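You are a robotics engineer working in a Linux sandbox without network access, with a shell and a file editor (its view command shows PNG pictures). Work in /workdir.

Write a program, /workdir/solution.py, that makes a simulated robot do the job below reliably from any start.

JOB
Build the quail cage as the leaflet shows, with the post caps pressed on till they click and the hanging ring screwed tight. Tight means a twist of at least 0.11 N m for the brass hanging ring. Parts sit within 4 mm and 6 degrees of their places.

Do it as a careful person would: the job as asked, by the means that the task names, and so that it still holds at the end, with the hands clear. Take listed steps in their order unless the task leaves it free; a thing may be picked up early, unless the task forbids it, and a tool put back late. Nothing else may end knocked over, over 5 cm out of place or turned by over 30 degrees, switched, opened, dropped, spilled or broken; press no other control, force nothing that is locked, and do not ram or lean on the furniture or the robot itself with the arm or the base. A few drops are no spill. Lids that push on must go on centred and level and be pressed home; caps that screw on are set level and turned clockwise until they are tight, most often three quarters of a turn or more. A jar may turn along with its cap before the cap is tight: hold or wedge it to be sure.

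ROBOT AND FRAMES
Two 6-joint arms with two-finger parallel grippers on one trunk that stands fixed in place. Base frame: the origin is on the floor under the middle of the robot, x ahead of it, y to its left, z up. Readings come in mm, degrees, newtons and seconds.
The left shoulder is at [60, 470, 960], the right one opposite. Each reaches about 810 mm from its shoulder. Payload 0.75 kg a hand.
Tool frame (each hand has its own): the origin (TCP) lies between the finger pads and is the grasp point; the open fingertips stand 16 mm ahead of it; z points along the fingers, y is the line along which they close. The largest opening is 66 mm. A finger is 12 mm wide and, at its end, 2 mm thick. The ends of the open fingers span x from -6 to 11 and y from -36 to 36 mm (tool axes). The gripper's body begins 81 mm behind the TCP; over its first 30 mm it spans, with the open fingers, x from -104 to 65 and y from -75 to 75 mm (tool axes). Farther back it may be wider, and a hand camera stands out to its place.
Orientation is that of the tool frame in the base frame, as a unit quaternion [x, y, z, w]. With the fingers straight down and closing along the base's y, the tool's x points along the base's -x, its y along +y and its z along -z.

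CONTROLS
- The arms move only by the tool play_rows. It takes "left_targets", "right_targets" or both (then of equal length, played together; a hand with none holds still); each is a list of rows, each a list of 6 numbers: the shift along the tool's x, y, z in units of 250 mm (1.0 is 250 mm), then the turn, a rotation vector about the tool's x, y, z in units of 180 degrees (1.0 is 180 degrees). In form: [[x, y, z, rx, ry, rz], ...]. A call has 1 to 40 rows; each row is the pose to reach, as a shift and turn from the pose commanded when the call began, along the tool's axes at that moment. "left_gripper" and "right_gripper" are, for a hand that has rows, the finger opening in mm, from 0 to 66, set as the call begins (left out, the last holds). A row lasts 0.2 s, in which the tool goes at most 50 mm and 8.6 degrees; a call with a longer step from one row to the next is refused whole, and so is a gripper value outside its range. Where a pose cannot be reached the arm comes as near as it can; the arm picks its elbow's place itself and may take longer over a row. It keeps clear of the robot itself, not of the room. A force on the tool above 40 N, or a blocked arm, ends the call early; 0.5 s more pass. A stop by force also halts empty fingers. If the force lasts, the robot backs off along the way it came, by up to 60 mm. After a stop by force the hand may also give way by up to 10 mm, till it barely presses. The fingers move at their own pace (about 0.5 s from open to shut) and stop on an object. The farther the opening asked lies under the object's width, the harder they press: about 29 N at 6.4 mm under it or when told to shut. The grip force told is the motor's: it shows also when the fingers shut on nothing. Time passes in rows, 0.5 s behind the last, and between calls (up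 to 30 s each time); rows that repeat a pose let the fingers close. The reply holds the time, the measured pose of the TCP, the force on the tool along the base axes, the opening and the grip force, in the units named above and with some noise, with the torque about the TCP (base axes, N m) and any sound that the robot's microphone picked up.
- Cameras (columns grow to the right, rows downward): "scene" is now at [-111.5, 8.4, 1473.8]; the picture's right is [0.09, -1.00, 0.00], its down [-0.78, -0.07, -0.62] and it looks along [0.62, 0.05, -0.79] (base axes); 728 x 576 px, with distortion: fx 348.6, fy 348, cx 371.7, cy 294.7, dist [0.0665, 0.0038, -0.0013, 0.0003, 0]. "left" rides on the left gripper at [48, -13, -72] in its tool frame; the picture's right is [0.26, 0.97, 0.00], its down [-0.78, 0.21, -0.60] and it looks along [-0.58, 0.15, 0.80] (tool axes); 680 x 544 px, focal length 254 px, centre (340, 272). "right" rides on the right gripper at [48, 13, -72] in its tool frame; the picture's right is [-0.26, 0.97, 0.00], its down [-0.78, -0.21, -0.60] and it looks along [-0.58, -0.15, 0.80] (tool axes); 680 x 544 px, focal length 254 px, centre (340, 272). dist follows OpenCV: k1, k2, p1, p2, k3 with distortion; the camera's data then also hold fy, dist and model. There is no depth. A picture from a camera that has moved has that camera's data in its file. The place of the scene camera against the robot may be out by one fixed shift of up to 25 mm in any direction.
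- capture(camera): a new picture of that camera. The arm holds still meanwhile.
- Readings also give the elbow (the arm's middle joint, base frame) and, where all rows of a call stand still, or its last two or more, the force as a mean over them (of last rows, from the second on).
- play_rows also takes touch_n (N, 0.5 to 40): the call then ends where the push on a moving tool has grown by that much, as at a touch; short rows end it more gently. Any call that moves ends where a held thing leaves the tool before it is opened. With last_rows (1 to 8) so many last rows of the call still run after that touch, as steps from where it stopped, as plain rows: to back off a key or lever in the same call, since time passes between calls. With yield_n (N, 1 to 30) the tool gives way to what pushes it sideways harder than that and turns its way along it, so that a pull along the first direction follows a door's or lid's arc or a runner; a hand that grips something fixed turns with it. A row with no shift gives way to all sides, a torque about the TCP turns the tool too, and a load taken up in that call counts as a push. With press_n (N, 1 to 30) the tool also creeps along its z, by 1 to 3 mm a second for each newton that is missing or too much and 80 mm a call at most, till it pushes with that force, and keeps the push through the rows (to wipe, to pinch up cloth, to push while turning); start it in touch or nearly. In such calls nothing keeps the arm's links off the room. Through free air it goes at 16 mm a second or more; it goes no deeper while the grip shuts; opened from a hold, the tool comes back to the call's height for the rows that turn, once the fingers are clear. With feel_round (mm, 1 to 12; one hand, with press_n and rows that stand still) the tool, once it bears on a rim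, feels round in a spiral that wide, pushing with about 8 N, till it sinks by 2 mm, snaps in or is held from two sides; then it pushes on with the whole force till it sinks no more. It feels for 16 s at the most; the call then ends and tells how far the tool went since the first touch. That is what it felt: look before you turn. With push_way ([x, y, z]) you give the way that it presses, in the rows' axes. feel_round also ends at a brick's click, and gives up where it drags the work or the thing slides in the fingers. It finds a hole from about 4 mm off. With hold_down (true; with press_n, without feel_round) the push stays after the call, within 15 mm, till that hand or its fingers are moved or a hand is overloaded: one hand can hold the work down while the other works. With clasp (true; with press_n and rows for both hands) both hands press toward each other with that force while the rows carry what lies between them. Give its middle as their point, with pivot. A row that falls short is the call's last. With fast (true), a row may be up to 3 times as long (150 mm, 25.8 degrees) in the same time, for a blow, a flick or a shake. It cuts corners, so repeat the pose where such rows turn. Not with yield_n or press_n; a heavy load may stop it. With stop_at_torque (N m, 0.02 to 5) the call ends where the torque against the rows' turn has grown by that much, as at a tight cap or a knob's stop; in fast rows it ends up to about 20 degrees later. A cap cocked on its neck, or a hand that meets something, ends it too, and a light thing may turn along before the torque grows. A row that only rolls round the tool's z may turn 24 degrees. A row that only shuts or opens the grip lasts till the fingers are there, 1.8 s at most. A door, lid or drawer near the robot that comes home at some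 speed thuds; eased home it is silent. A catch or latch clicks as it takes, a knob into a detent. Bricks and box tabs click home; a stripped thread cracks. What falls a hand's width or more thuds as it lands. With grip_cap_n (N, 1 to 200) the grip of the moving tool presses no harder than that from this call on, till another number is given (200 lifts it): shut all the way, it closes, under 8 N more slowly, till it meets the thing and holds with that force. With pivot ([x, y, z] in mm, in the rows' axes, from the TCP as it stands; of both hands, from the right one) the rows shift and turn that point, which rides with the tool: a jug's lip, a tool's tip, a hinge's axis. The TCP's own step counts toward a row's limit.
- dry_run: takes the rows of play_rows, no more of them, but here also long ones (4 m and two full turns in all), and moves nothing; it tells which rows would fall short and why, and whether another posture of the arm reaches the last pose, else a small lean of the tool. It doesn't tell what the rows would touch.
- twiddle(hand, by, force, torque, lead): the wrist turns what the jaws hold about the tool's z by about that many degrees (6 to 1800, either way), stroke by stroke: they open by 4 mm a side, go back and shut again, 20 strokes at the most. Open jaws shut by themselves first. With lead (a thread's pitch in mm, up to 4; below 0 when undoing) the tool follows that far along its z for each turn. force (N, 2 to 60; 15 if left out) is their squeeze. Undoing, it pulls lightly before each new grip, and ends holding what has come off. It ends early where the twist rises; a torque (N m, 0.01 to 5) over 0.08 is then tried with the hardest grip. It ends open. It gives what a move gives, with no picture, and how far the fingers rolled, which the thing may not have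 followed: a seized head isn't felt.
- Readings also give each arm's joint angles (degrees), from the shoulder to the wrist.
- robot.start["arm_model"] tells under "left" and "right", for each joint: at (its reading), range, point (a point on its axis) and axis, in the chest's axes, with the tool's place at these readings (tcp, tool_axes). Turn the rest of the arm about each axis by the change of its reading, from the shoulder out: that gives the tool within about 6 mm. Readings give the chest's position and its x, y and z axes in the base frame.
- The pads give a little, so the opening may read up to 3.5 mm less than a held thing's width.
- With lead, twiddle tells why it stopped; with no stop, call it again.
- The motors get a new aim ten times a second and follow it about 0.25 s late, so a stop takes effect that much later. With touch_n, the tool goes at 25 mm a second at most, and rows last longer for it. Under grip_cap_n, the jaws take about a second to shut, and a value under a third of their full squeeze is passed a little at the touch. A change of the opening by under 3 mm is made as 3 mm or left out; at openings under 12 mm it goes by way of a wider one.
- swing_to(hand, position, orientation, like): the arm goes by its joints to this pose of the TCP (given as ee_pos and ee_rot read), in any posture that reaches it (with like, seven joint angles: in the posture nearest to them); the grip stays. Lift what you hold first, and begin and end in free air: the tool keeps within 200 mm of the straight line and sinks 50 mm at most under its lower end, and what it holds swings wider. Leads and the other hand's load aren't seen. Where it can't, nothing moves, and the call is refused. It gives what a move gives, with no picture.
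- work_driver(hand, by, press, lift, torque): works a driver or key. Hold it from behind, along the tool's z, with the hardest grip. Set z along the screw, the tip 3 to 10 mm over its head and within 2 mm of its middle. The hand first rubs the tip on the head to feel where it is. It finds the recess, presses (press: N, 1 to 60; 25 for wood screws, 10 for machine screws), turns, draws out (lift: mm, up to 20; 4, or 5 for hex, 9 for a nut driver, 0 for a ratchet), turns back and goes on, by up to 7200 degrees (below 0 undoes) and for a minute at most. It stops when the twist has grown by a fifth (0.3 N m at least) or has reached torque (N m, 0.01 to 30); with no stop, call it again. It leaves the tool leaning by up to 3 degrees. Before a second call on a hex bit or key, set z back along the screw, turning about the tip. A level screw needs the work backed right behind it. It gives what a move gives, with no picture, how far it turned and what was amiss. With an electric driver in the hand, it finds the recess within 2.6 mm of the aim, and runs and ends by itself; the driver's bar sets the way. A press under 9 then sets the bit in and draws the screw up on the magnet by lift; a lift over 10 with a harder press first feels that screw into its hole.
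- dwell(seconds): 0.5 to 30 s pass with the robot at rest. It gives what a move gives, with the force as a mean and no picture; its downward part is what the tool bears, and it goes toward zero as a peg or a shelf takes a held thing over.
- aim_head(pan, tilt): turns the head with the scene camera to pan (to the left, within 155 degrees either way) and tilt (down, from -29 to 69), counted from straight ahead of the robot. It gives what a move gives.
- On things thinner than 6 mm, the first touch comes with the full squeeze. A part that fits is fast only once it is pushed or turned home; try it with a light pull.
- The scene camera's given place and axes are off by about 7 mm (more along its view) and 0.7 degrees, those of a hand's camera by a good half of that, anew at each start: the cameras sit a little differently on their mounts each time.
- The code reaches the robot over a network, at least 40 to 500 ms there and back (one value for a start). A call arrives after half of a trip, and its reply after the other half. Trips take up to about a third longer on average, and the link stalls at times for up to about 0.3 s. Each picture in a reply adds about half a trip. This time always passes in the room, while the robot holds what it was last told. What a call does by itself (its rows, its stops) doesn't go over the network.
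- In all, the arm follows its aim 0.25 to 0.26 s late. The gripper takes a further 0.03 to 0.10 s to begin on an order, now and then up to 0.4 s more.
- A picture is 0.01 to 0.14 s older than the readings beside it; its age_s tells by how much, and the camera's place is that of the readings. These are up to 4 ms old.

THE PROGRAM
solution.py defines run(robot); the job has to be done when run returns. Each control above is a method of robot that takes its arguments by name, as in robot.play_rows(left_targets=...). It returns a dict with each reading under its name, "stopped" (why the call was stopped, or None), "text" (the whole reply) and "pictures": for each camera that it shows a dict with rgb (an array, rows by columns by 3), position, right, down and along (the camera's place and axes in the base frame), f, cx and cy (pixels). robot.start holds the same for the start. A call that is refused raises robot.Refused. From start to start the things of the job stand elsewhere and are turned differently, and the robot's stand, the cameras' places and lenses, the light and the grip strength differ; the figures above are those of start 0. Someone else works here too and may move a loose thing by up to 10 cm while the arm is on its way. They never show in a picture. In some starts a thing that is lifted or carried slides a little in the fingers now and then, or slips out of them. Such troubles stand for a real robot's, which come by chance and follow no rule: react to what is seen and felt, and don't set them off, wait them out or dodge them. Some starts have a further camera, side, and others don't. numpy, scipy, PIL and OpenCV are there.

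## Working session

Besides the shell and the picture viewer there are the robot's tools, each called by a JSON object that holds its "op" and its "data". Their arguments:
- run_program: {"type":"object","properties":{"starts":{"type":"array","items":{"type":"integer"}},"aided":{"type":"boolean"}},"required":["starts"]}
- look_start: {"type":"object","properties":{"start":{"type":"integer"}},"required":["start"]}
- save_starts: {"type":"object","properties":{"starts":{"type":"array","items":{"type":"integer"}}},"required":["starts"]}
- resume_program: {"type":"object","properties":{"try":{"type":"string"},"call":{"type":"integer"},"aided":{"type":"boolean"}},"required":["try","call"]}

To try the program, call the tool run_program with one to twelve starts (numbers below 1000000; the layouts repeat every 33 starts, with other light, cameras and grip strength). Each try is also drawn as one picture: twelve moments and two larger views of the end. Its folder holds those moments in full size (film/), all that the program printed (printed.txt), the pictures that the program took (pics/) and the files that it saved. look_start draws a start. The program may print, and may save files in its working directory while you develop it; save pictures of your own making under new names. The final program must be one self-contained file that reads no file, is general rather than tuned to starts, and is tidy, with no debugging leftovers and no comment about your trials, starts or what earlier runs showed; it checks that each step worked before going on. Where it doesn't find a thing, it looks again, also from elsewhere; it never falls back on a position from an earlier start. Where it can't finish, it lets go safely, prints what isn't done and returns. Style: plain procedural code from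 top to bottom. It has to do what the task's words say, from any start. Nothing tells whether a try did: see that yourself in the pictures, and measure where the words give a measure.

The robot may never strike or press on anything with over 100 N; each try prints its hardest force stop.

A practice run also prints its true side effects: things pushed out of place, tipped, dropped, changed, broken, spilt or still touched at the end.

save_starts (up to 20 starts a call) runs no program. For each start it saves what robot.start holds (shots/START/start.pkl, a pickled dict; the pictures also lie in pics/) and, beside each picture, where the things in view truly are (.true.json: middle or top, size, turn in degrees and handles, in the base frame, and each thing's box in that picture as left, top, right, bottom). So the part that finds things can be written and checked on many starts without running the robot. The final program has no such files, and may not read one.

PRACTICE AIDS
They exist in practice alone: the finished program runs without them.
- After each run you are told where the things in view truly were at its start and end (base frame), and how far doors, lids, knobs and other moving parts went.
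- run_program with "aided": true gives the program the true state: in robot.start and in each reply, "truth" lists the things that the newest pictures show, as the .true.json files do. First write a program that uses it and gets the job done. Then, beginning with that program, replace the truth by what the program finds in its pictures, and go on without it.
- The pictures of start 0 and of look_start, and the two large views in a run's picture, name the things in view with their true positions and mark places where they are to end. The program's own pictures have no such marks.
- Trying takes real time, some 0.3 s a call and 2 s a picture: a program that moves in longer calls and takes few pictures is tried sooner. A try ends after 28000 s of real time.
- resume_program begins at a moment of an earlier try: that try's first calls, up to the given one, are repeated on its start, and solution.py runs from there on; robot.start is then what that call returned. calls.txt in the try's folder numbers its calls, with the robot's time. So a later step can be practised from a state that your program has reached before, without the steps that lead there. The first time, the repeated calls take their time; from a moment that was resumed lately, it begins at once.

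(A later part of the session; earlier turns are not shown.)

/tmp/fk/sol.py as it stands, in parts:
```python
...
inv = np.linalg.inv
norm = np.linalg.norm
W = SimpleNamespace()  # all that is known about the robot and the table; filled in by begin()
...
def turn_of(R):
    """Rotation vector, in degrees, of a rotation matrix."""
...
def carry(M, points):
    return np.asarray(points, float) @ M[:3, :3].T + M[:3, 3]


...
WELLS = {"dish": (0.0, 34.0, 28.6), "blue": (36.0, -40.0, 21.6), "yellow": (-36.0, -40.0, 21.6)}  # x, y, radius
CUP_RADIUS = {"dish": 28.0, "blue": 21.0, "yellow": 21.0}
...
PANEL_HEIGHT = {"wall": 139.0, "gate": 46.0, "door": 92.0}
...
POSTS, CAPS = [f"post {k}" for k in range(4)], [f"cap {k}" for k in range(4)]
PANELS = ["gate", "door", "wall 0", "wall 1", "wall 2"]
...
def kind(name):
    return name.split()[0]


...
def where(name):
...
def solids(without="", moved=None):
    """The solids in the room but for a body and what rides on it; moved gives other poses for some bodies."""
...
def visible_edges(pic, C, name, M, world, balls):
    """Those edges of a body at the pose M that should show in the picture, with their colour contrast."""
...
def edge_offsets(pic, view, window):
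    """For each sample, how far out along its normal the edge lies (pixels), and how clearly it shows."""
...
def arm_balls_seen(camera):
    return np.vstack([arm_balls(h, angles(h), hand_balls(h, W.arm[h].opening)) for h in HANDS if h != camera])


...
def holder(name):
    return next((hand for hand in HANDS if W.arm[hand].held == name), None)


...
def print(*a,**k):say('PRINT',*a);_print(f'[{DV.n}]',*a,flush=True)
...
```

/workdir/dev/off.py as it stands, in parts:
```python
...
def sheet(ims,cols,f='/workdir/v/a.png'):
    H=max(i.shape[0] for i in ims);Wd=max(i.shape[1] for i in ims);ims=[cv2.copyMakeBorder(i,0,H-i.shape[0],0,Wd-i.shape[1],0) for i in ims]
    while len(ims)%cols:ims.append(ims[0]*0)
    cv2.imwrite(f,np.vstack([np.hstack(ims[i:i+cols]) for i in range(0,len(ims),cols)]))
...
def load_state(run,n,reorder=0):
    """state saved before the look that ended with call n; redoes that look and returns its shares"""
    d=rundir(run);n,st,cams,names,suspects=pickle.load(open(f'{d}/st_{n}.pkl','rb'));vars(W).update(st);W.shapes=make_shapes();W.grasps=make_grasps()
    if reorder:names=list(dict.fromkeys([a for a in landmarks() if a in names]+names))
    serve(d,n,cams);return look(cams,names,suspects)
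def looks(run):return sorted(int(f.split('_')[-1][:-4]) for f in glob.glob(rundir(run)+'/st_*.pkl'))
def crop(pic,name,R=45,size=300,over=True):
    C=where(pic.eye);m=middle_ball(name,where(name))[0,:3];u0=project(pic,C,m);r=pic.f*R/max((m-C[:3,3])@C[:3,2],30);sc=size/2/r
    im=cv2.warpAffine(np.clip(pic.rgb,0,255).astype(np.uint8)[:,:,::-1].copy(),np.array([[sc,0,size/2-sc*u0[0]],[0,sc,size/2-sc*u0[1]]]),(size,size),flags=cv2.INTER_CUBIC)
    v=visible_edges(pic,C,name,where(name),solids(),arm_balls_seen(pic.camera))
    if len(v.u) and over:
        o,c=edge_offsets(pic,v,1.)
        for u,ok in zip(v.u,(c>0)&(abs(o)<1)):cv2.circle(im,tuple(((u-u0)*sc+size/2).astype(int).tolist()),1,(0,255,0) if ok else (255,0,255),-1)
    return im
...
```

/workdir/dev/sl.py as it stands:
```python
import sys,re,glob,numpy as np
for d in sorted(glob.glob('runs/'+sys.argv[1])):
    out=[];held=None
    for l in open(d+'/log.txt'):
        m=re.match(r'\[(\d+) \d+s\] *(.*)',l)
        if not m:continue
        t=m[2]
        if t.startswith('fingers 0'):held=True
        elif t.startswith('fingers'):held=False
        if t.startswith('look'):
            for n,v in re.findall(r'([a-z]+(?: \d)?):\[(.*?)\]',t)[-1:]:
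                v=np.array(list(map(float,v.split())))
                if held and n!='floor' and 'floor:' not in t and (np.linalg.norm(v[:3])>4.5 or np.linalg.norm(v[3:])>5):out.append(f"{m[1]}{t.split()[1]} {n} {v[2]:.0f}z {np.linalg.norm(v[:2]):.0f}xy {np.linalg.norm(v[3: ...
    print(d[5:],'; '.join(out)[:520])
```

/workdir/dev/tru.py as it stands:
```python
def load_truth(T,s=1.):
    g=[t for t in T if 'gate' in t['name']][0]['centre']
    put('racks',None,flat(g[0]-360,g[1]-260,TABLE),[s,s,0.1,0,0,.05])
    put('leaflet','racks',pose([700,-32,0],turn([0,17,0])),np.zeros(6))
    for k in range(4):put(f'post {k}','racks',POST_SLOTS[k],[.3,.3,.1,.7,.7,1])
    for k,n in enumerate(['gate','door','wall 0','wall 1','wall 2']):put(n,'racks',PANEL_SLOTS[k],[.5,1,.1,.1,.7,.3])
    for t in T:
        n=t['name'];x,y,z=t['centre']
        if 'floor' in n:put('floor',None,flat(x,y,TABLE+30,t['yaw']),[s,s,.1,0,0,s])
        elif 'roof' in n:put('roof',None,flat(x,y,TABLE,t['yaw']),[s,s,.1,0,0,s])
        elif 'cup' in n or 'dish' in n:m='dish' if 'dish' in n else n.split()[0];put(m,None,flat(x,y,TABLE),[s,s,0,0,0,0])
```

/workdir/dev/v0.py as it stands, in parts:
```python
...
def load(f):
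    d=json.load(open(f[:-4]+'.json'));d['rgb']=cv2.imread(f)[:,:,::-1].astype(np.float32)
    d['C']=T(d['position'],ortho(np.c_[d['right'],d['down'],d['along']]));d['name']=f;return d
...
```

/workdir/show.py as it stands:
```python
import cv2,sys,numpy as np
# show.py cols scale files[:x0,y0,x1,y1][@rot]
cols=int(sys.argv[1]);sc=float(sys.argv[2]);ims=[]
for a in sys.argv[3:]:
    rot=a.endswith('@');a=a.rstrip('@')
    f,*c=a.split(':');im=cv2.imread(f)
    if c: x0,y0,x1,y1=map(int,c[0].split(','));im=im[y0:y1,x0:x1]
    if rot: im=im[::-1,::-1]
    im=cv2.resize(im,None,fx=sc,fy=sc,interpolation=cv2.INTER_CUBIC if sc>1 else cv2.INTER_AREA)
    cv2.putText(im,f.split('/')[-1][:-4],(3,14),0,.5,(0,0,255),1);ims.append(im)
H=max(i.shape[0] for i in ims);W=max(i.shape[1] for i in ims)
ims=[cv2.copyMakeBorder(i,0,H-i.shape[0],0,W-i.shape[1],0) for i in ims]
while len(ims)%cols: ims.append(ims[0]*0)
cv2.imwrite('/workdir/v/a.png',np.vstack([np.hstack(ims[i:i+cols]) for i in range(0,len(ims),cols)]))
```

```bash
cd /workdir; ls runs/023_start2/pics | tail -4; grep "blue" runs/023_start2/log.txt | grep "est-true\|MOVED" | tail -6 | grep -o "^\[[0-9]*\|blue[^t]*t[0-9]*/[0-9.]*\|MOVED.*" | paste -s; cat src/f_find.py; python3 dev/sl.py '02[1-3]*' | tail -40
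```

```text
349_right.json
349_right.png
352_left.json
352_left.png
[48	blue[-3.9  2.3 -0.7]t0/0.9	[50	blue[-3.7  2.1 -1. ]t1/0.3	[57	blue[-4.9  2.1  0. ]t0/0.1	[259	blue[-5.7  1.8  0.1]t0/0.0	[261	blue[-5.1  1.9  0.1]t0/0.2	[267	blue[-5.3  2.6 -0.1]t0/2.0
# ---------------------------------------------------------------- finding things

TABLE_TOP = np.array([[240.0, -600.0], [770.0, 630.0]])  # corners of the part that is searched, in the racks' frame
LYING = {"cap": pose([-15, 0, 9.7], turn([0, 86.2, 0])), "post": pose([-75, 0, 11], turn([0, 90, 0])),
         "ring": pose([-22, 0, 15.5], turn([0, 105.5, 0])) @ flat(0, 0, 0, 90),
         **{name: pose([-16, 0, r], turn([0, 90, 0])) for name, r in CUP_RADIUS.items()},
         **{name: pose([0, h / 2, 3], turn([90, 0, 0])) for name, h in PANEL_HEIGHT.items()}}
STANDING = {"floor": 360, "roof": 90, "ring": 180, "cap": 0, "dish": 0, "blue": 0, "yellow": 0}  # looks alike after
TINTS = dict(floor="walnut", roof="crimson", dish="sand", blue="blue", yellow="yellow", cap="brass", ring="brass",
             post="walnut", wall="beech", gate="red", door="teal")
CUBE = np.array([corner + z * UP for corner in QUARTERS for z in (-1, 1)])
DRUM = np.vstack([spokes(12) + z * UP for z in (-1, 1)])


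def missing(names):
    return [name for name in names if not known(name)]


def breadth(name):
    """The greatest extent of a part."""
    return np.ptp(W.shapes[kind(name)].hull, axis=0).max()


def covered(pic, C):
    """Mask of the pixels that known things, the fingers or the other arm cover."""
    mask, world = pic.hidden.astype(np.uint8), solids()
    hulls = [middle + ((DRUM if round_ else CUBE) * (half + 2.5)) @ axes.T
             for middle, axes, half, round_ in zip(world.middle, world.axes, world.half, world.round)]
    hulls += [ball[:3] + ball[3] * spokes(8) @ C[:3, :3].T for ball in arm_balls_seen(pic.camera)]
    for hull in hulls:
        if ((hull - C[:3, 3]) @ C[:3, 2]).max() > 10:
            cv2.fillConvexPoly(mask, cv2.convexHull(np.clip(project(pic, C, hull), -9000, 9000).astype(np.int32)), 1)
    return cv2.dilate(mask, np.ones((3, 3), np.uint8)) > 0


def blobs(pic, name):
    """Places on the table where the picture shows the part's colour and no known thing explains it."""
    C, grey = where(pic.eye), np.diff(np.log(np.add(COLOURS["table"], 8)))
    tint = np.diff(np.log(np.maximum(cv2.GaussianBlur(pic.rgb, (0, 0), 0.8), 0) + 8), axis=2) - grey
    wanted = np.diff(np.log(np.add(COLOURS[TINTS[kind(name)]], 8))) - grey
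    along = tint @ unit(wanted)
    mask = (along > 0.45 * norm(wanted)) & (along > 0.88 * norm(tint, axis=2)) & (pic.rgb.max(2) > 35)
    rows, columns = np.nonzero(mask & ~covered(pic, C))
    points = carry(inv(where("racks")), back_project(pic, C, np.c_[columns, rows], TABLE + 15))[:, :2]
    on_table, mask = ((points > TABLE_TOP[0] - 15) & (points < TABLE_TOP[1])).all(1), np.zeros(mask.shape, np.uint8)
    mask[rows[on_table], columns[on_table]] = 1
    _, _, stats, middles = cv2.connectedComponentsWithStats(cv2.morphologyEx(mask, cv2.MORPH_CLOSE, np.ones((3, 3))))
    spots = back_project(pic, C, middles[1:], TABLE + 15)
    sides = np.sqrt(stats[1:, 4]) * ((spots - C[:3, 3]) @ C[:3, 2]) / pic.f
    return [spots[k] for k in np.argsort(-sides)[:6] if sides[k] > 0.17 * breadth(name) and stats[k + 1, 4] > 6]


def shifts_within(reach_x, reach_y, step):
    return np.array([(x, y, 0) for x in np.arange(-reach_x, reach_x + step, step)
                     for y in np.arange(-reach_y, reach_y + step, step)])


def best_shift(pic, C, view, shifts, blur, count):
    """The best score of a view's edges over these shifts in the room, and that shift."""
    view = thinned(view, count)
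    scores = edge_scores(pic, view, project(pic, C, view.points + shifts[:, None]), blur).mean(1)
    return scores.max(), shifts[scores.argmax()]


def scan(pic, name, spot):
    """Tries the part in each way that it can lie near a spot. Returns the best score and pose."""
    C, size, balls = where(pic.eye), breadth(name), arm_balls_seen(pic.camera)
    scale = (spot - C[:3, 3]) @ C[:3, 2] / pic.f
    if size / scale < 19:
        return 0, None
    blur = 1 if size / scale < 45 else 2 if size / scale < 130 else 4
    step, best = max(1.6 * blur * scale, size / 40), (0, None)
    rests = [(LYING[kind(name)], 360)] if kind(name) in LYING and (name in W.rests or name not in WELLS) else []
    rests += [(pose(FLOOR * (name == "floor") * UP), STANDING[kind(name)])] if kind(name) in STANDING else []
    shifts = shifts_within(0.2 * size + 8, 0.2 * size + 8, step)
    for rest, period in rests:
        for yaw in np.arange(0, period + 1e-3, np.degrees(2 * step / size)):
            put(name, None, flat(*spot[:2], TABLE, yaw) @ rest, np.zeros(6))
            view = visible_edges(pic, C, name, where(name), solids(), balls)
            if len(view.u) >= 16:
                score, shift = best_shift(pic, C, view, shifts, blur, 80)
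                best = max(best, (score, pose(shift) @ where(name)), key=lambda guess: guess[0])
    W.bodies[name].present = False
    return best


def discover(pic, names):
    """Looks for the missing ones of these parts in a picture, first where they rested last. Returns the spots of
    their colours."""
    spots, guesses = [], []
    for name in missing(names):
        for parent, local in W.rests.get(name, ()):
            if not known(name) and (parent is not None or vacant(name, local)):
                put(name, parent, local, NUDGE if parent is None else np.ones(6))
                W.bodies[name].present = found(fit(pic, name, 0.55), 0.55) and agreement(name) > 10
    for name in {kind(name): name for name in missing(names)}.values():
        for spot in blobs(pic, name):
            spots.append(spot)
            guesses.append((*scan(pic, name, spot), kind(name)))
    for score, M, sort in sorted(guesses, key=lambda guess: -guess[0]):
        wanted = [name for name in missing(names) if kind(name) == sort]
        if score > 0.4 and wanted and vacant(wanted[0], M):
            far = 40 if pic.camera == "scene" else 5
            put(wanted[0], None, M, [far, far, 0.2, 0.1, 0.1, 5])
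            W.bodies[wanted[0]].present = found(fit(pic, wanted[0], 0.55), 0.55)
    return spots


def middle_ball(name, M):
    points = W.shapes[kind(name)].hull
    return np.array([[*carry(M, (points.min(0) + points.max(0)) / 2), 2]])


def vacant(name, M):
    """Whether no known thing lies where this part is thought to be."""
    ball = middle_ball(name, M)
    return gaps(solids(), ball)[0] > 0 and all(
        norm((middle_ball(other, where(other)) - ball)[0, :2]) > (breadth(name) + breadth(other)) / 3
        for other in SMALL if known(other) and name in SMALL)


def find_racks(pic):
    """Finds the racks, with the posts and panels on them, in a picture of the scene camera."""
    put("racks", None, flat(25, 40, TABLE), np.zeros(6))
    put("leaflet", "racks", pose([700, -32, 0], turn([0, 17, 0])), np.zeros(6))
    for name, slot in zip(POSTS + PANELS, POST_SLOTS + PANEL_SLOTS):
        put(name, "racks", slot, [0.4, 0.4, 0.1, 0.8, 0.8, 1.2] if name in POSTS else [0.6, 1.2, 0.1, 0.1, 1, 0.4])
    C, names = where(pic.eye), ["racks"] + POSTS + PANELS
    for shifts, blur in ((shifts_within(120, 220, 7), 2), (shifts_within(14, 14, 2), 1)):
        score, shift = best_shift(pic, C, joint_view(pic, C, names), shifts, blur, 300)
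        put("racks", None, pose(shift) @ where("racks"), [40, 40, 0.1, 0, 0, 0.1])
    return score > 0.25 and found(fit(pic, "racks", 0.4), 0.4)


def cells_seen(pic, C, cells):
    u, near = project(pic, C, cells), norm(cells - C[:3, 3], axis=1) < 430
    k = np.clip(u, 0, pic.size - 1).astype(int)
    return near & inside(pic, u, 25) & ((cells - C[:3, 3]) @ C[:3, 2] > 60) & ~covered(pic, C)[k[:, 1], k[:, 0]]


def in_full_view(pic, name):
    C, hull = where(pic.eye), carry(where(name), W.shapes[kind(name)].hull)
    clear = first_hits(C[:3, 3], hull, solids(without=name), arm_balls_seen(pic.camera))[0]
    distance = norm(hull - C[:3, 3], axis=1)
    return (inside(pic, project(pic, C, hull), 15) & (clear > distance) & (distance < 380)).mean() > 0.9


def go_over(hands, cells, weight):
    """Takes one of these hands to where its camera sees most of the weighted cells, and returns that hand."""
    world, options = solids(), []
    for hand in hands:
        arm, other, now = W.arm[hand], other_balls(hand), angles(hand)
        chance = weight * (norm(cells - SHOULDER[hand], axis=1) < 800) + 1e-9
        for cell in W.dice.choice(cells, 10, p=chance / chance.sum()):
            for q in viewpoints(hand, cell, world, other, (220, 390), (45, 88), 3):
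                worth = weight[cells_seen(arm.lens, forward(hand, q) @ arm.mount, cells)].sum()
                options.append((worth / (1 + np.abs(q - now).sum() / 600 + 0.5 * strain(q)), hand, q))
    for _, hand, q in sorted(options, key=lambda option: -option[0])[:8]:
        path = route(hand, q, 66)
        if path is not None:
            drive(hand, path, opening=66)
            return hand
    raise Trouble("no way to a view of the table")


def revisit(name):
    """Looks for a lost part where it has rested on the cage, or was to rest."""
    for parent, local in W.rests.get(name, ()):
        if "floor" in family_line(parent) and not known(name):
            put(name, parent, local, np.ones(6))
            point = where(name)[:3, 3]
            hand = min(HANDS, key=lambda side: (bool(W.arm[side].held), norm(point - SHOULDER[side])))
            watch(hand, {name: subject_at([point], where(name), [2, 2, 4, 1, 1, 1])}, [other_balls(hand)], {}, True)
            W.bodies[name].present = False
            look([hand], landmarks(), ["floor"])
            discover(W.pics[0], [name])


def hunt(names, hints=(), first=()):
    """Looks over the table until these parts are found, first near the hints and first with the hands first."""
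    for name in missing(names):
        revisit(name)
    cells = carry(where("racks"), shifts_within(*np.ptp(TABLE_TOP, axis=0) / 2, 16) + [*TABLE_TOP.mean(0), 12])
    cells = cells[gaps(solids(), np.c_[cells, np.full(len(cells), 5)]) > 0]
    fresh, liked, hints = np.ones(len(cells)), np.ones(len(cells)), list(hints)
    for count in range(len(first) + 12):
        if not missing(names) and count >= len(first):
            return
        for hint in hints:
            liked = np.maximum(liked, 40 * np.exp(-0.5 * (norm((cells - hint)[:, :2], axis=1) / 30) ** 2))
        free = [hand for hand in HANDS if not W.arm[hand].held]
        hand = go_over(first[count:count + 1] or free, cells, fresh * liked)
        parts = [name for name in PARTS if known(name) and family_line(name)[-1] not in HANDS]
        shares, pic = look([hand], parts), W.pics[0]
        hints = []
        if unsure(hand) < 8:
            for name in set(names) & set(parts) - set(POSTS + PANELS):
                if shares[name] is not None and not found(shares[name]):
                    loosen(name, 2 * NUDGE)
                    W.bodies[name].present = found(fit(pic, name)) or not in_full_view(pic, name)
            hints = discover(pic, names)
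            fresh[cells_seen(pic, where(pic.eye), cells)] *= 0.08
    if missing(names):
        raise Trouble("not found: " + ", ".join(missing(names)))


021_start7 
022_start0 379lr post 3 -17z 1xy 1d; 674rl cap 1 -1z 3xy 6d
022_start11 512rl wall 2 8z 1xy 1d
022_start12 
022_start15 
022_start24 350l wall 2 1z 5xy 2d; 768r cap 3 3z 9xy 9d; 775lr cap 3 -13z 2xy 25d; 813lr cap 3 -1z 1xy 6d; 905lr cap 3 -1z 0xy 6d; 1029lr cap 3 -1z 2xy 6d
022_start25 
022_start26 
022_start29 58l cap 1 5z 4xy 1d
022_start3 467rl wall 0 -4z 2xy 0d; 470rl wall 0 4z 4xy 1d; 516rl gate -1z 5xy 1d; 558rl door 11z 10xy 7d; 561rl door -8z 15xy 13d; 574rl door 8z 40xy 30d; 577l door 0z 5xy 4d; 587rl door 5z 12xy 3d; 590rl door 5z 17xy 14d; 610rl door -5z 7xy 5d; 795lr roof 0z 5xy 7d; 826lr roof -0z 6xy 5d; 969lr roof -0z 6xy 5d
022_start5 325r post 3 -13z 1xy 1d; 366rl wall 0 0z 28xy 12d
022_start7 435l wall 2 -2z 5xy 2d; 443rl wall 2 -3z 6xy 1d; 446rl wall 2 12z 2xy 1d; 456rl wall 2 -10z 2xy 1d; 640lr roof -4z 3xy 3d; 645lr roof 4z 3xy 1d; 669lr roof 1z 9xy 9d; 814lr roof 2z 4xy 3d; 846r roof 1z 4xy 3d
022_start9 
023_start10 607rl door 3z 5xy 1d; 669r roof -1z 5xy 2d; 937rl ring 3z 1xy 6d; 1013rl ring -18z 3xy 2d
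023_start13 78l yellow -5z 2xy 4d
023_start14 
023_start15 54r cap 2 4z 4xy 1d; 493rl wall 2 6z 4xy 4d; 1017rl post 3 -1z 0xy 9d
023_start16 552rl wall 1 1z 5xy 1d
023_start2 
023_start26 104l cap 0 4z 3xy 1d; 546l door -3z 8xy 2d; 550rl door 5z 6xy 2d; 939rl ring -9z 6xy 2d; 943rl ring -6z 2xy 2d; 946rl ring -2z 1xy 7d
023_start3 429rl wall 0 -6z 2xy 3d; 432rl wall 0 5z 6xy 3d; 507rl gate -3z 4xy 8d
023_start4 308lr post 2 1z 6xy 1d; 669r cap 0 3z 3xy 2d; 673lr cap 0 3z 3xy 4d; 923rl ring -4z 3xy 1d; 930rl ring -20z 5xy 11d; 965rl ring 2z 1xy 6d; 983rl ring 4z 3xy 9d; 1026l ring 4z 3xy 6d
023_start6 266rl post 0 2z 6xy 2d; 291r post 1 -3z 5xy 6d; 293r post 1 -24z 1xy 4d; 319lr post 1 -4z 4xy 1d; 571l door -2z 6xy 2d; 575rl door 0z 5xy 1d
023_start7 403l wall 2 -1z 5xy 4d; 408l wall 2 2z 5xy 3d; 414l wall 2 0z 6xy 3d
023_start8 566l door -2z 5xy 2d
```

```bash
cd /workdir; python3 show.py 3 1.0 runs/023_start2/o_0282.jpg:480,200,900,560 runs/023_start2/o_0284.jpg runs/023_start2/o_0292.jpg; python3 - <<'E'
import cv2
ims=[cv2.imread(f'/workdir/runs/023_start2/o_{n:04d}.jpg') for n in (284,292,309,311)]
import numpy as np
out=[]
for im in ims:
    b=im.astype(int);m=(b[:,:,0]>b[:,:,2]+70)&(b[:,:,0]>b[:,:,1]+50)
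    m=cv2.morphologyEx(m.astype(np.uint8),cv2.MORPH_OPEN,np.ones((7,7)))
    n,l,s,c=cv2.connectedComponentsWithStats(m)
    k=1+s[1:,4].argmax() if n>1 else 0
    x,y=c[k].astype(int);p=cv2.copyMakeBorder(im,150,150,150,150,0)
    out.append(cv2.resize(p[y:y+300,x:x+300],(450,450)))
out.append(cv2.resize(cv2.imread('/workdir/runs/023_start2/o_0282.jpg')[200:560,500:860],(450,450)))
cv2.imwrite('/workdir/v/a.png',np.hstack(out[:2]+out[2:4]+out[4:])[:, :])
E
```

```text
(no output)
```

View /workdir/v/a.png

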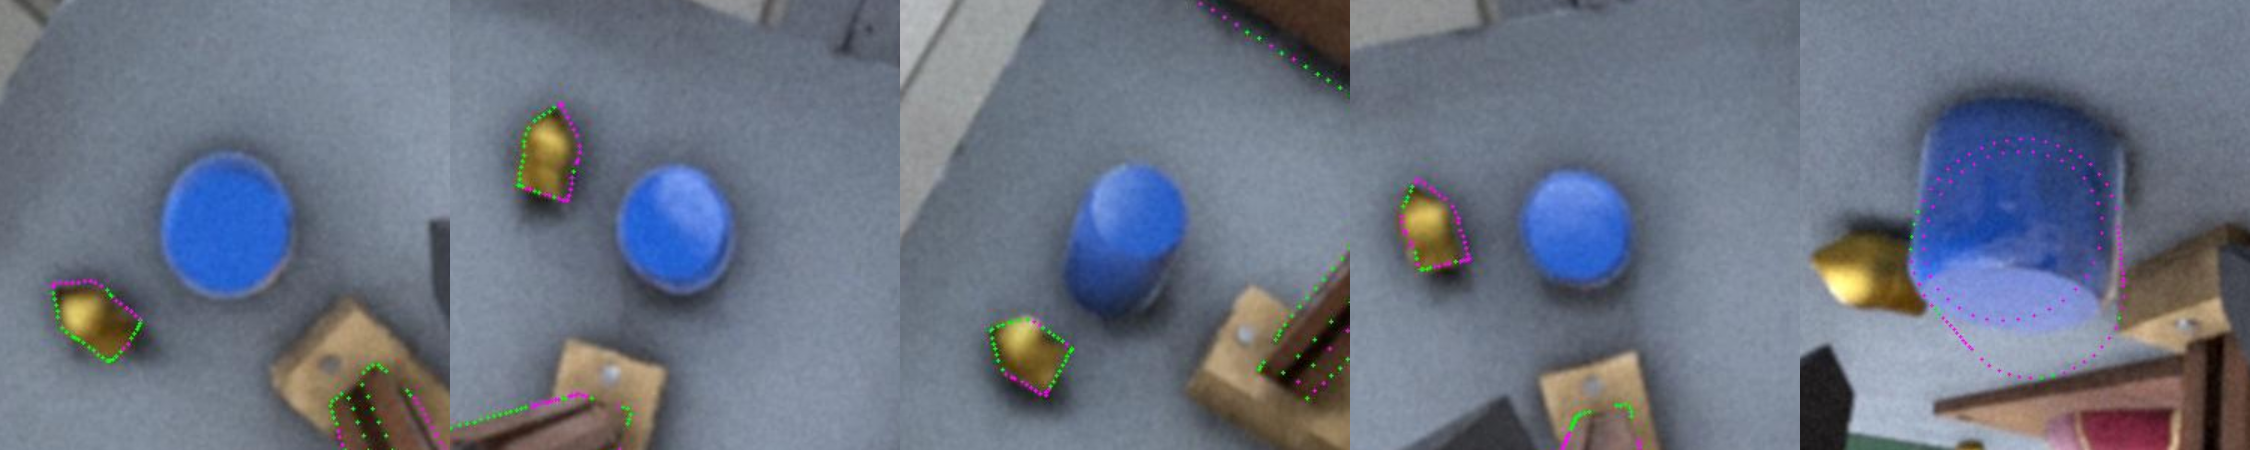

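```bash
cd /workdir; for d in runs/0{1[2-9],2[0-3]}_*; do f=$d/log.txt; [ -f $f ] || continue; awk -v d=${d#runs/} '/ CK /{ck=$4" "$5" "$6} / plan /{pl=$4" "$5} /STOPPED.*held thing left|has slipped out/{print d,$1,ck,"|",pl}' $f; done | sed 's/ wall / /' | cut -c1-90; echo; for d in runs/0{1[2-9],2[0-3]}_*; do [ -f $d/log.txt ] && grep -c "fingers 0 " $d/log.txt; done | awk '{s+=$1;n++}END{print n,"runs",s,"closings"}'
```

```text
012_start31 raise ring 1025 | ring ('right',
012_start31 <run_path>.Trouble: ring 1025 | ring ('right',
012_start31 [441 ring 1025 | ring ('right',
014_start12 [32 clear_away blue None | blue ('left',
014_start15 [593 place_cap 1811 | cap 1
014_start15 [611 place_cap 1811 | cap 3
014_start15 [684 place_cap 1811 | cap 3
014_start21 [649 place_cap 2080 | cap 1
014_start21 [680 place_cap 2080 | cap 3
014_start21 [696 place_cap 2080 | cap 3
014_start21 [713 place_cap 2080 | cap 3
014_start25 [604 place_cap 1775 | cap 2
014_start4 [806 place_cap 2306 | cap 3
014_start4 [838 place_cap 2306 | cap 3
014_start4 [854 place_cap 2306 | cap 3
014_start7 [718 place_cap 2205 | cap 2
014_start7 [733 place_cap 2205 | cap 3
014_start7 [750 place_cap 2205 | cap 3
014_start7 [768 place_cap 2205 | cap 3
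014_start9 [128 place dish | dish ('left',
014_start9 [142 place dish | dish ('left',
014_start9 [751 place_cap 2035 | cap 1
014_start9 [803 place_cap 2035 | cap 3
014_start9 [819 place_cap 2035 | cap 3
014_start9 [838 place_cap 2035 | cap 3
022_start0 [196 place yellow | yellow ('left',
022_start24 [687 place_cap 1660 | cap 1
022_start7 [537 place gate | gate ('left',
022_start9 [167 place blue | blue ('left',
023_start13 [866 place_cap 2676 | cap 2
023_start2 [268 place_cup blue | blue ('right',
023_start26 [676 place_cap 2090 | cap 0
023_start26 [722 place_cap 2251 | cap 1
023_start6 [177 place_cup blue | blue ('left',

63 runs 816 closings
```

```bash
cd /workdir; cat > dev/pe.py <<'E'
# panel errors (relative to the floor) at the looks before lowering
import sys,re,glob,pickle,numpy as np
exec(open('/workdir/dev/off.py').read())
rows=[]
for d in sorted(glob.glob('/workdir/runs/'+sys.argv[1])):
    L=open(d+'/log.txt').read().split('\n');last=None;out=[]
    for i,l in enumerate(L):
        m=re.match(r'\[(\d+) ',l)
        if 'est-true' in l:
            E={n:np.array(list(map(float,v.split()))) for n,v in re.findall(r'(\w+(?: \d)?)\[(.*?)\]t',l.split('est-true')[1])};n=int(m[1]);last=(n,E)
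        if 'lowered to' in l and last and 'go_on' not in L[i+1] and float(l.split()[-1])>70:
            n,E=last;p=[k for k in E if k in PANELS]
            if not p or 'floor' not in E:continue
            st=pickle.load(open(f'{d}/st_{n}.pkl','rb'))[1];vars(W).update(st)
            e=(E[p[0]]-E['floor'])@where(p[0])[:3,:3];rows.append(e);out.append(f'{n}:{p[0][0]}{e[0]:.1f},{e[1]:.1f}')
    print(d.split('/')[-1],*out)
print(np.percentile(np.abs(rows),[50,75,90,97],axis=0))
E
python3 dev/pe.py '023*' | cut -c1-220
```

```text
023_start10 430:w0.8,-0.5 483:w0.7,0.1 522:w0.1,-0.5 568:g1.0,0.3 610:d0.8,0.3
023_start13 407:w-0.4,0.5 447:w-0.0,-0.1 490:w-0.1,0.7 532:g0.2,-0.6 570:d-0.1,-0.2
023_start14 368:w0.7,0.8 414:w-0.5,0.9 450:w0.1,0.8 491:g-1.7,0.5 524:d-1.7,0.9
023_start15 401:w1.0,0.6 442:w-0.4,0.7 482:w1.0,0.5 498:w-0.3,-2.1 568:w0.4,1.4 613:g-2.3,-0.5 649:d-1.9,0.4
023_start16 462:w0.1,0.0 505:w0.2,0.4 555:w2.4,-0.7 598:g-0.4,0.2 640:d-0.1,0.3
023_start2
023_start26 392:w0.4,0.8 436:w-1.2,-1.7 473:w-0.2,1.6 515:g-0.4,0.1 553:d-0.7,0.2
023_start3 348:w1.6,-0.7 385:w-0.3,0.9 435:w4.7,-2.1 499:g-0.3,-0.5 512:g-0.6,2.8 528:g-0.9,0.0 543:g-0.4,0.8 558:g-1.2,-0.7 572:g-1.1,-0.3 591:g0.1,1.8 605:g0.1,1.0 622:g1.1,1.2 636:g2.3,1.8 652:g0.9,1.3 667:g2.2,0.2 69
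023_start4 376:w1.2,0.5 416:w-0.6,0.2 460:w0.1,1.6 504:g-1.5,1.9 548:d-1.2,-0.0
023_start6 415:w1.0,-0.7 456:w-1.5,0.8 497:w-0.1,1.1 541:g1.3,-0.7 578:d-1.6,0.7
023_start7 367:w2.3,1.4
023_start8 396:w-1.9,-0.5 440:w0.6,-0.8 484:w0.1,-0.3 525:g1.4,2.2 573:d-0.1,0.9
[[0.6  0.79 0.71]
 [1.26 1.64 1.25]
 [1.93 2.32 1.9 ]
 [2.31 2.78 2.91]]
```

```bash
cd /workdir; cat > /tmp/a.py <<'E'
exec(open('dev/off.py').read())
import collections
R=collections.defaultdict(list)
for run in ('023_start3','023_start15','023_start8','023_start14','023_start4'):
    ns=[]
    for n in looks(run):
        _,st,cams,names,sus=pickle.load(open(f'runs/{run}/st_{n}.pkl','rb'))
        if len(cams)==2 and any(p in PANELS for p in names) and n<620: ns.append(n)
    for n in ns[::3]:
        load_state(run,n)
        for pic in W.pics:
            for name in ['floor']+POSTS+[p for p in PANELS if holder(p)]+list(WELLS):
                v=visible_edges(pic,where(pic.eye),name,where(name),solids(),arm_balls_seen(pic.camera))
                if len(v.u)<12:continue
                o,c=edge_offsets(pic,v,2.5);loc=carry(inv(where(name)),v.points);mm=((v.points-where(pic.eye)[:3,3])@where(pic.eye)[:3,2])/pic.f
                for p,a,b,m in zip(loc,o,c,mm):
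                    if name=='floor':k='hole' if abs(p[:2]).max()<100 else 'top' if p[2]>-.1 else 'bottom' if p[2]<-29.9 else 'vert'
                    elif name in POSTS:k='peg' if p[2]>140.1 else 'ptop' if p[2]>139.9 else 'pfoot' if p[2]<.1 else 'lip' if abs(p[:2]).min()<4 else 'corner'
                    elif name in WELLS:k=name+('out' if norm(p[:2])>CUP_RADIUS[name]-1 else 'in')
                    else:
                        h=PANEL_HEIGHT[kind(name)];k=('own ' if holder(name)==pic.camera else '')+('side' if abs(p[0])>77.9 else 'wtop' if p[2]>h-.1 else 'wbot' if p[2]<.1 else 'inner')
                    R[k].append((a,b,m))
for k,r in R.items():
    r=np.array(r);ok=r[:,1]>0
    print(f'{k:10s} n={len(r):5d} clear={ok.mean():.2f} in1px={(ok&(abs(r[:,0])<1)).mean():.2f} px',np.percentile(r[ok,0],[10,25,50,75,90]).round(1),'mm',np.percentile((r[:,0]*r[:,2])[ok],[10,25,50,75,90]).round(1))
E
time python3 /tmp/a.py
```

```text
top        n= 2938 clear=0.90 in1px=0.50 px [-1.3 -0.5  0.   1.3  2. ] mm [-1.6 -0.7  0.1  1.5  2.8]
hole       n=  613 clear=0.81 in1px=0.23 px [-2.7 -1.6  0.6  1.6  2.5] mm [-3.8 -1.9  0.8  1.8  2.9]
ptop       n= 1707 clear=0.85 in1px=0.62 px [-1.1 -0.3  0.1  0.5  1.6] mm [-1.  -0.3  0.1  0.5  1.4]
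peg        n= 2719 clear=0.92 in1px=0.69 px [-0.4  0.   0.4  0.9  1.5] mm [-0.3  0.   0.3  0.7  1.2]
corner     n= 4868 clear=0.91 in1px=0.74 px [-1.1 -0.4 -0.2  0.1  0.7] mm [-1.3 -0.5 -0.2  0.1  0.7]
lip        n= 3950 clear=0.90 in1px=0.76 px [-1.1 -0.4 -0.2  0.   0.3] mm [-1.3 -0.5 -0.2  0.   0.4]
wbot       n=  763 clear=0.96 in1px=0.78 px [-1.  -0.5 -0.1  0.2  0.7] mm [-1.  -0.5 -0.1  0.2  0.7]
side       n=  847 clear=0.96 in1px=0.78 px [-0.8 -0.3  0.   0.4  1. ] mm [-0.6 -0.3  0.   0.3  0.8]
wtop       n=  247 clear=0.91 in1px=0.68 px [-1.4 -0.7 -0.3  0.2  0.6] mm [-1.  -0.6 -0.2  0.1  0.3]
dishout    n= 2445 clear=1.00 in1px=0.89 px [0.  0.3 0.5 0.8 1. ] mm [0.  0.3 0.6 0.9 1.2]
dishin     n= 1858 clear=1.00 in1px=0.96 px [-0.7 -0.4 -0.2  0.1  0.3] mm [-0.7 -0.4 -0.2  0.1  0.4]
blueout    n= 2253 clear=0.99 in1px=0.82 px [-0.1  0.2  0.5  0.8  1.2] mm [-0.1  0.2  0.6  1.   1.6]
bluein     n= 1692 clear=0.99 in1px=0.61 px [-1.7 -1.3 -0.7 -0.3  0.1] mm [-2.3 -1.7 -0.9 -0.3  0.1]
yellowout  n= 2397 clear=1.00 in1px=0.91 px [-0.   0.2  0.5  0.7  1. ] mm [-0.   0.3  0.6  0.9  1.2]
yellowin   n= 1799 clear=0.99 in1px=0.95 px [-0.6 -0.4 -0.1  0.1  0.4] mm [-0.9 -0.5 -0.1  0.1  0.5]
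own wbot   n=  438 clear=1.00 in1px=0.91 px [-0.8 -0.4 -0.   0.3  0.5] mm [-0.5 -0.2 -0.   0.2  0.4]
own wtop   n=  226 clear=0.92 in1px=0.82 px [-0.8 -0.3 -0.1  0.2  0.6] mm [-0.2 -0.1 -0.   0.   0.1]
own inner  n=  117 clear=0.55 in1px=0.35 px [-0.8 -0.   0.4  1.2  1.5] mm [-0.3 -0.   0.1  0.6  0.7]
own side   n=  167 clear=0.97 in1px=0.77 px [-1.  -0.2  0.   0.3  0.9] mm [-0.5 -0.1  0.   0.1  0.5]
bottom     n= 1117 clear=0.80 in1px=0.34 px [-2.9 -1.3 -0.   1.2  2. ] mm [-4.2 -1.7 -0.   1.6  2.7]
vert       n=  223 clear=0.83 in1px=0.55 px [-1.7 -0.9 -0.3  0.2  1.3] mm [-2.5 -1.4 -0.4  0.2  1.6]
inner      n=  185 clear=0.90 in1px=0.65 px [-1.2 -0.9 -0.4 -0.1  0.4] mm [-0.9 -0.7 -0.3 -0.1  0.3]
real	0m52.969s
user	0m52.000s
sys	0m0.598s
```

```bash
cd /workdir; cat > /tmp/a.py <<'E'
exec(open('dev/off.py').read())
ims=[]
for run,n in (('023_start15',401),('023_start3',348),('023_start3',385),('023_start7',367)):
    load_state(run,n);pic=W.pics[0]
    im=crop(pic,'floor',R=190,size=900);ims.append(im)
    print(run,n,{k:round(v,2) for k,v in W.shares[pic.camera].items() if v is not None})
    print(' floor',where('floor')[:3,3],turn_of(where('floor')[:3,:3]),'racks',where('racks')[:3,3])
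    for p in POSTS+list(WELLS):print('  ',p,(inv(where('floor'))@where(p))[:3,3],(inv(where('floor'))@where(p))[:2,2]*57.3)
sheet(ims,2)
E
python3 /tmp/a.py
```

```text
023_start15 401 {'racks': np.float64(0.8), 'dish': np.float64(1.0), 'blue': np.float64(0.77), 'yellow': np.float64(1.0), 'post 0': np.float64(0.88), 'post 1': np.float64(0.96), 'post 2': np.float64(0.99), 'post 3': np.float64(0.51), 'floor': np.float64(0.46), 'wall 0': np.float64(0.89)}
 floor [336.13  94.31 762.68] [   0.11   -0.31 -178.94] racks [ -3.39  94.84 732.86]
   post 0 [-84.94 -85.22   1.02] [0.36 0.54]
   post 1 [ 84.53 -85.44   2.71] [-0.18 -0.24]
   post 2 [-85.18  85.42   1.18] [-0.05 -0.24]
   post 3 [85.2  85.16  2.02] [-0.51 -0.14]
   dish [  0.31  34.23 -14.54] [ 0.49 -0.  ]
   blue [ 35.92 -39.01 -14.24] [ 1.12 -0.14]
   yellow [-35.71 -40.22 -14.76] [ 0.61 -0.12]
023_start3 348 {'racks': np.float64(0.58), 'dish': np.float64(1.0), 'blue': np.float64(0.81), 'yellow': np.float64(0.92), 'post 0': np.float64(0.64), 'post 1': np.float64(0.76), 'post 2': np.float64(0.91), 'post 3': np.float64(0.85), 'floor': np.float64(0.23), 'wall 2': np.float64(0.86)}
 floor [334.9   39.05 762.82] [  0.11  -0.14 -88.53] racks [ -8.96 -19.66 733.07]
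   post 0 [-85.29  84.81   0.39] [ 0.22 -0.19]
   post 1 [-85.17 -85.13   0.1 ] [ 0.5  -0.07]
   post 2 [84.27 85.    0.76] [-0.24 -0.07]
   post 3 [ 85.18 -84.7    0.89] [-0.18  0.29]
   dish [ -0.54  32.88 -14.4 ] [-0.3   0.34]
   blue [ 35.07 -39.45 -13.77] [ 0.52 -0.43]
   yellow [-36.34 -39.47 -14.6 ] [ 0.2  -0.35]
023_start3 385 {'racks': np.float64(0.88), 'dish': np.float64(1.0), 'blue': np.float64(1.0), 'yellow': np.float64(1.0), 'post 0': np.float64(0.76), 'post 1': np.float64(0.89), 'post 2': np.float64(0.79), 'floor': np.float64(0.32), 'wall 1': np.float64(0.85)}
 floor [335.01  39.16 762.8 ] [  0.1   -0.14 -88.9 ] racks [ -9.01 -19.69 733.08]
   post 0 [-85.21  84.85   0.23] [ 0.28 -0.29]
   post 1 [-85.03 -85.2    0.1 ] [0.46 0.26]
   post 2 [84.22 84.8   0.5 ] [-0.14  0.22]
   post 3 [ 85.28 -84.76   0.88] [-0.15 -0.45]
   dish [ -0.54  32.88 -14.4 ] [-0.29  0.33]
   blue [ 35.08 -39.46 -13.79] [ 0.49 -0.39]
   yellow [-36.32 -39.46 -14.6 ] [ 0.19 -0.35]
023_start7 367 {'racks': np.float64(0.73), 'yellow': np.float64(0.8), 'post 0': np.float64(0.68), 'post 2': np.float64(0.7), 'post 3': np.float64(0.7), 'floor': np.float64(0.19), 'wall 0': np.float64(0.81)}
 floor [391.44  93.37 762.79] [-0.22  0.22 90.11] racks [ 52.78  84.73 732.94]
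   post 0 [ 84.89 -84.62   0.96] [-0.21  0.32]
   post 1 [84.85 84.46  0.26] [ 0.27 -0.23]
   post 2 [-84.99 -85.37   1.55] [-0.01 -0.23]
   post 3 [-84.89  84.39   2.31] [ 0.09 -0.44]
   dish [ -0.51  33.9  -14.46] [-0.15 -0.38]
   blue [ 35.61 -40.19 -14.12] [-0.48  0.29]
   yellow [-36.72 -41.17 -14.82] [-0.18 -0.13]
```

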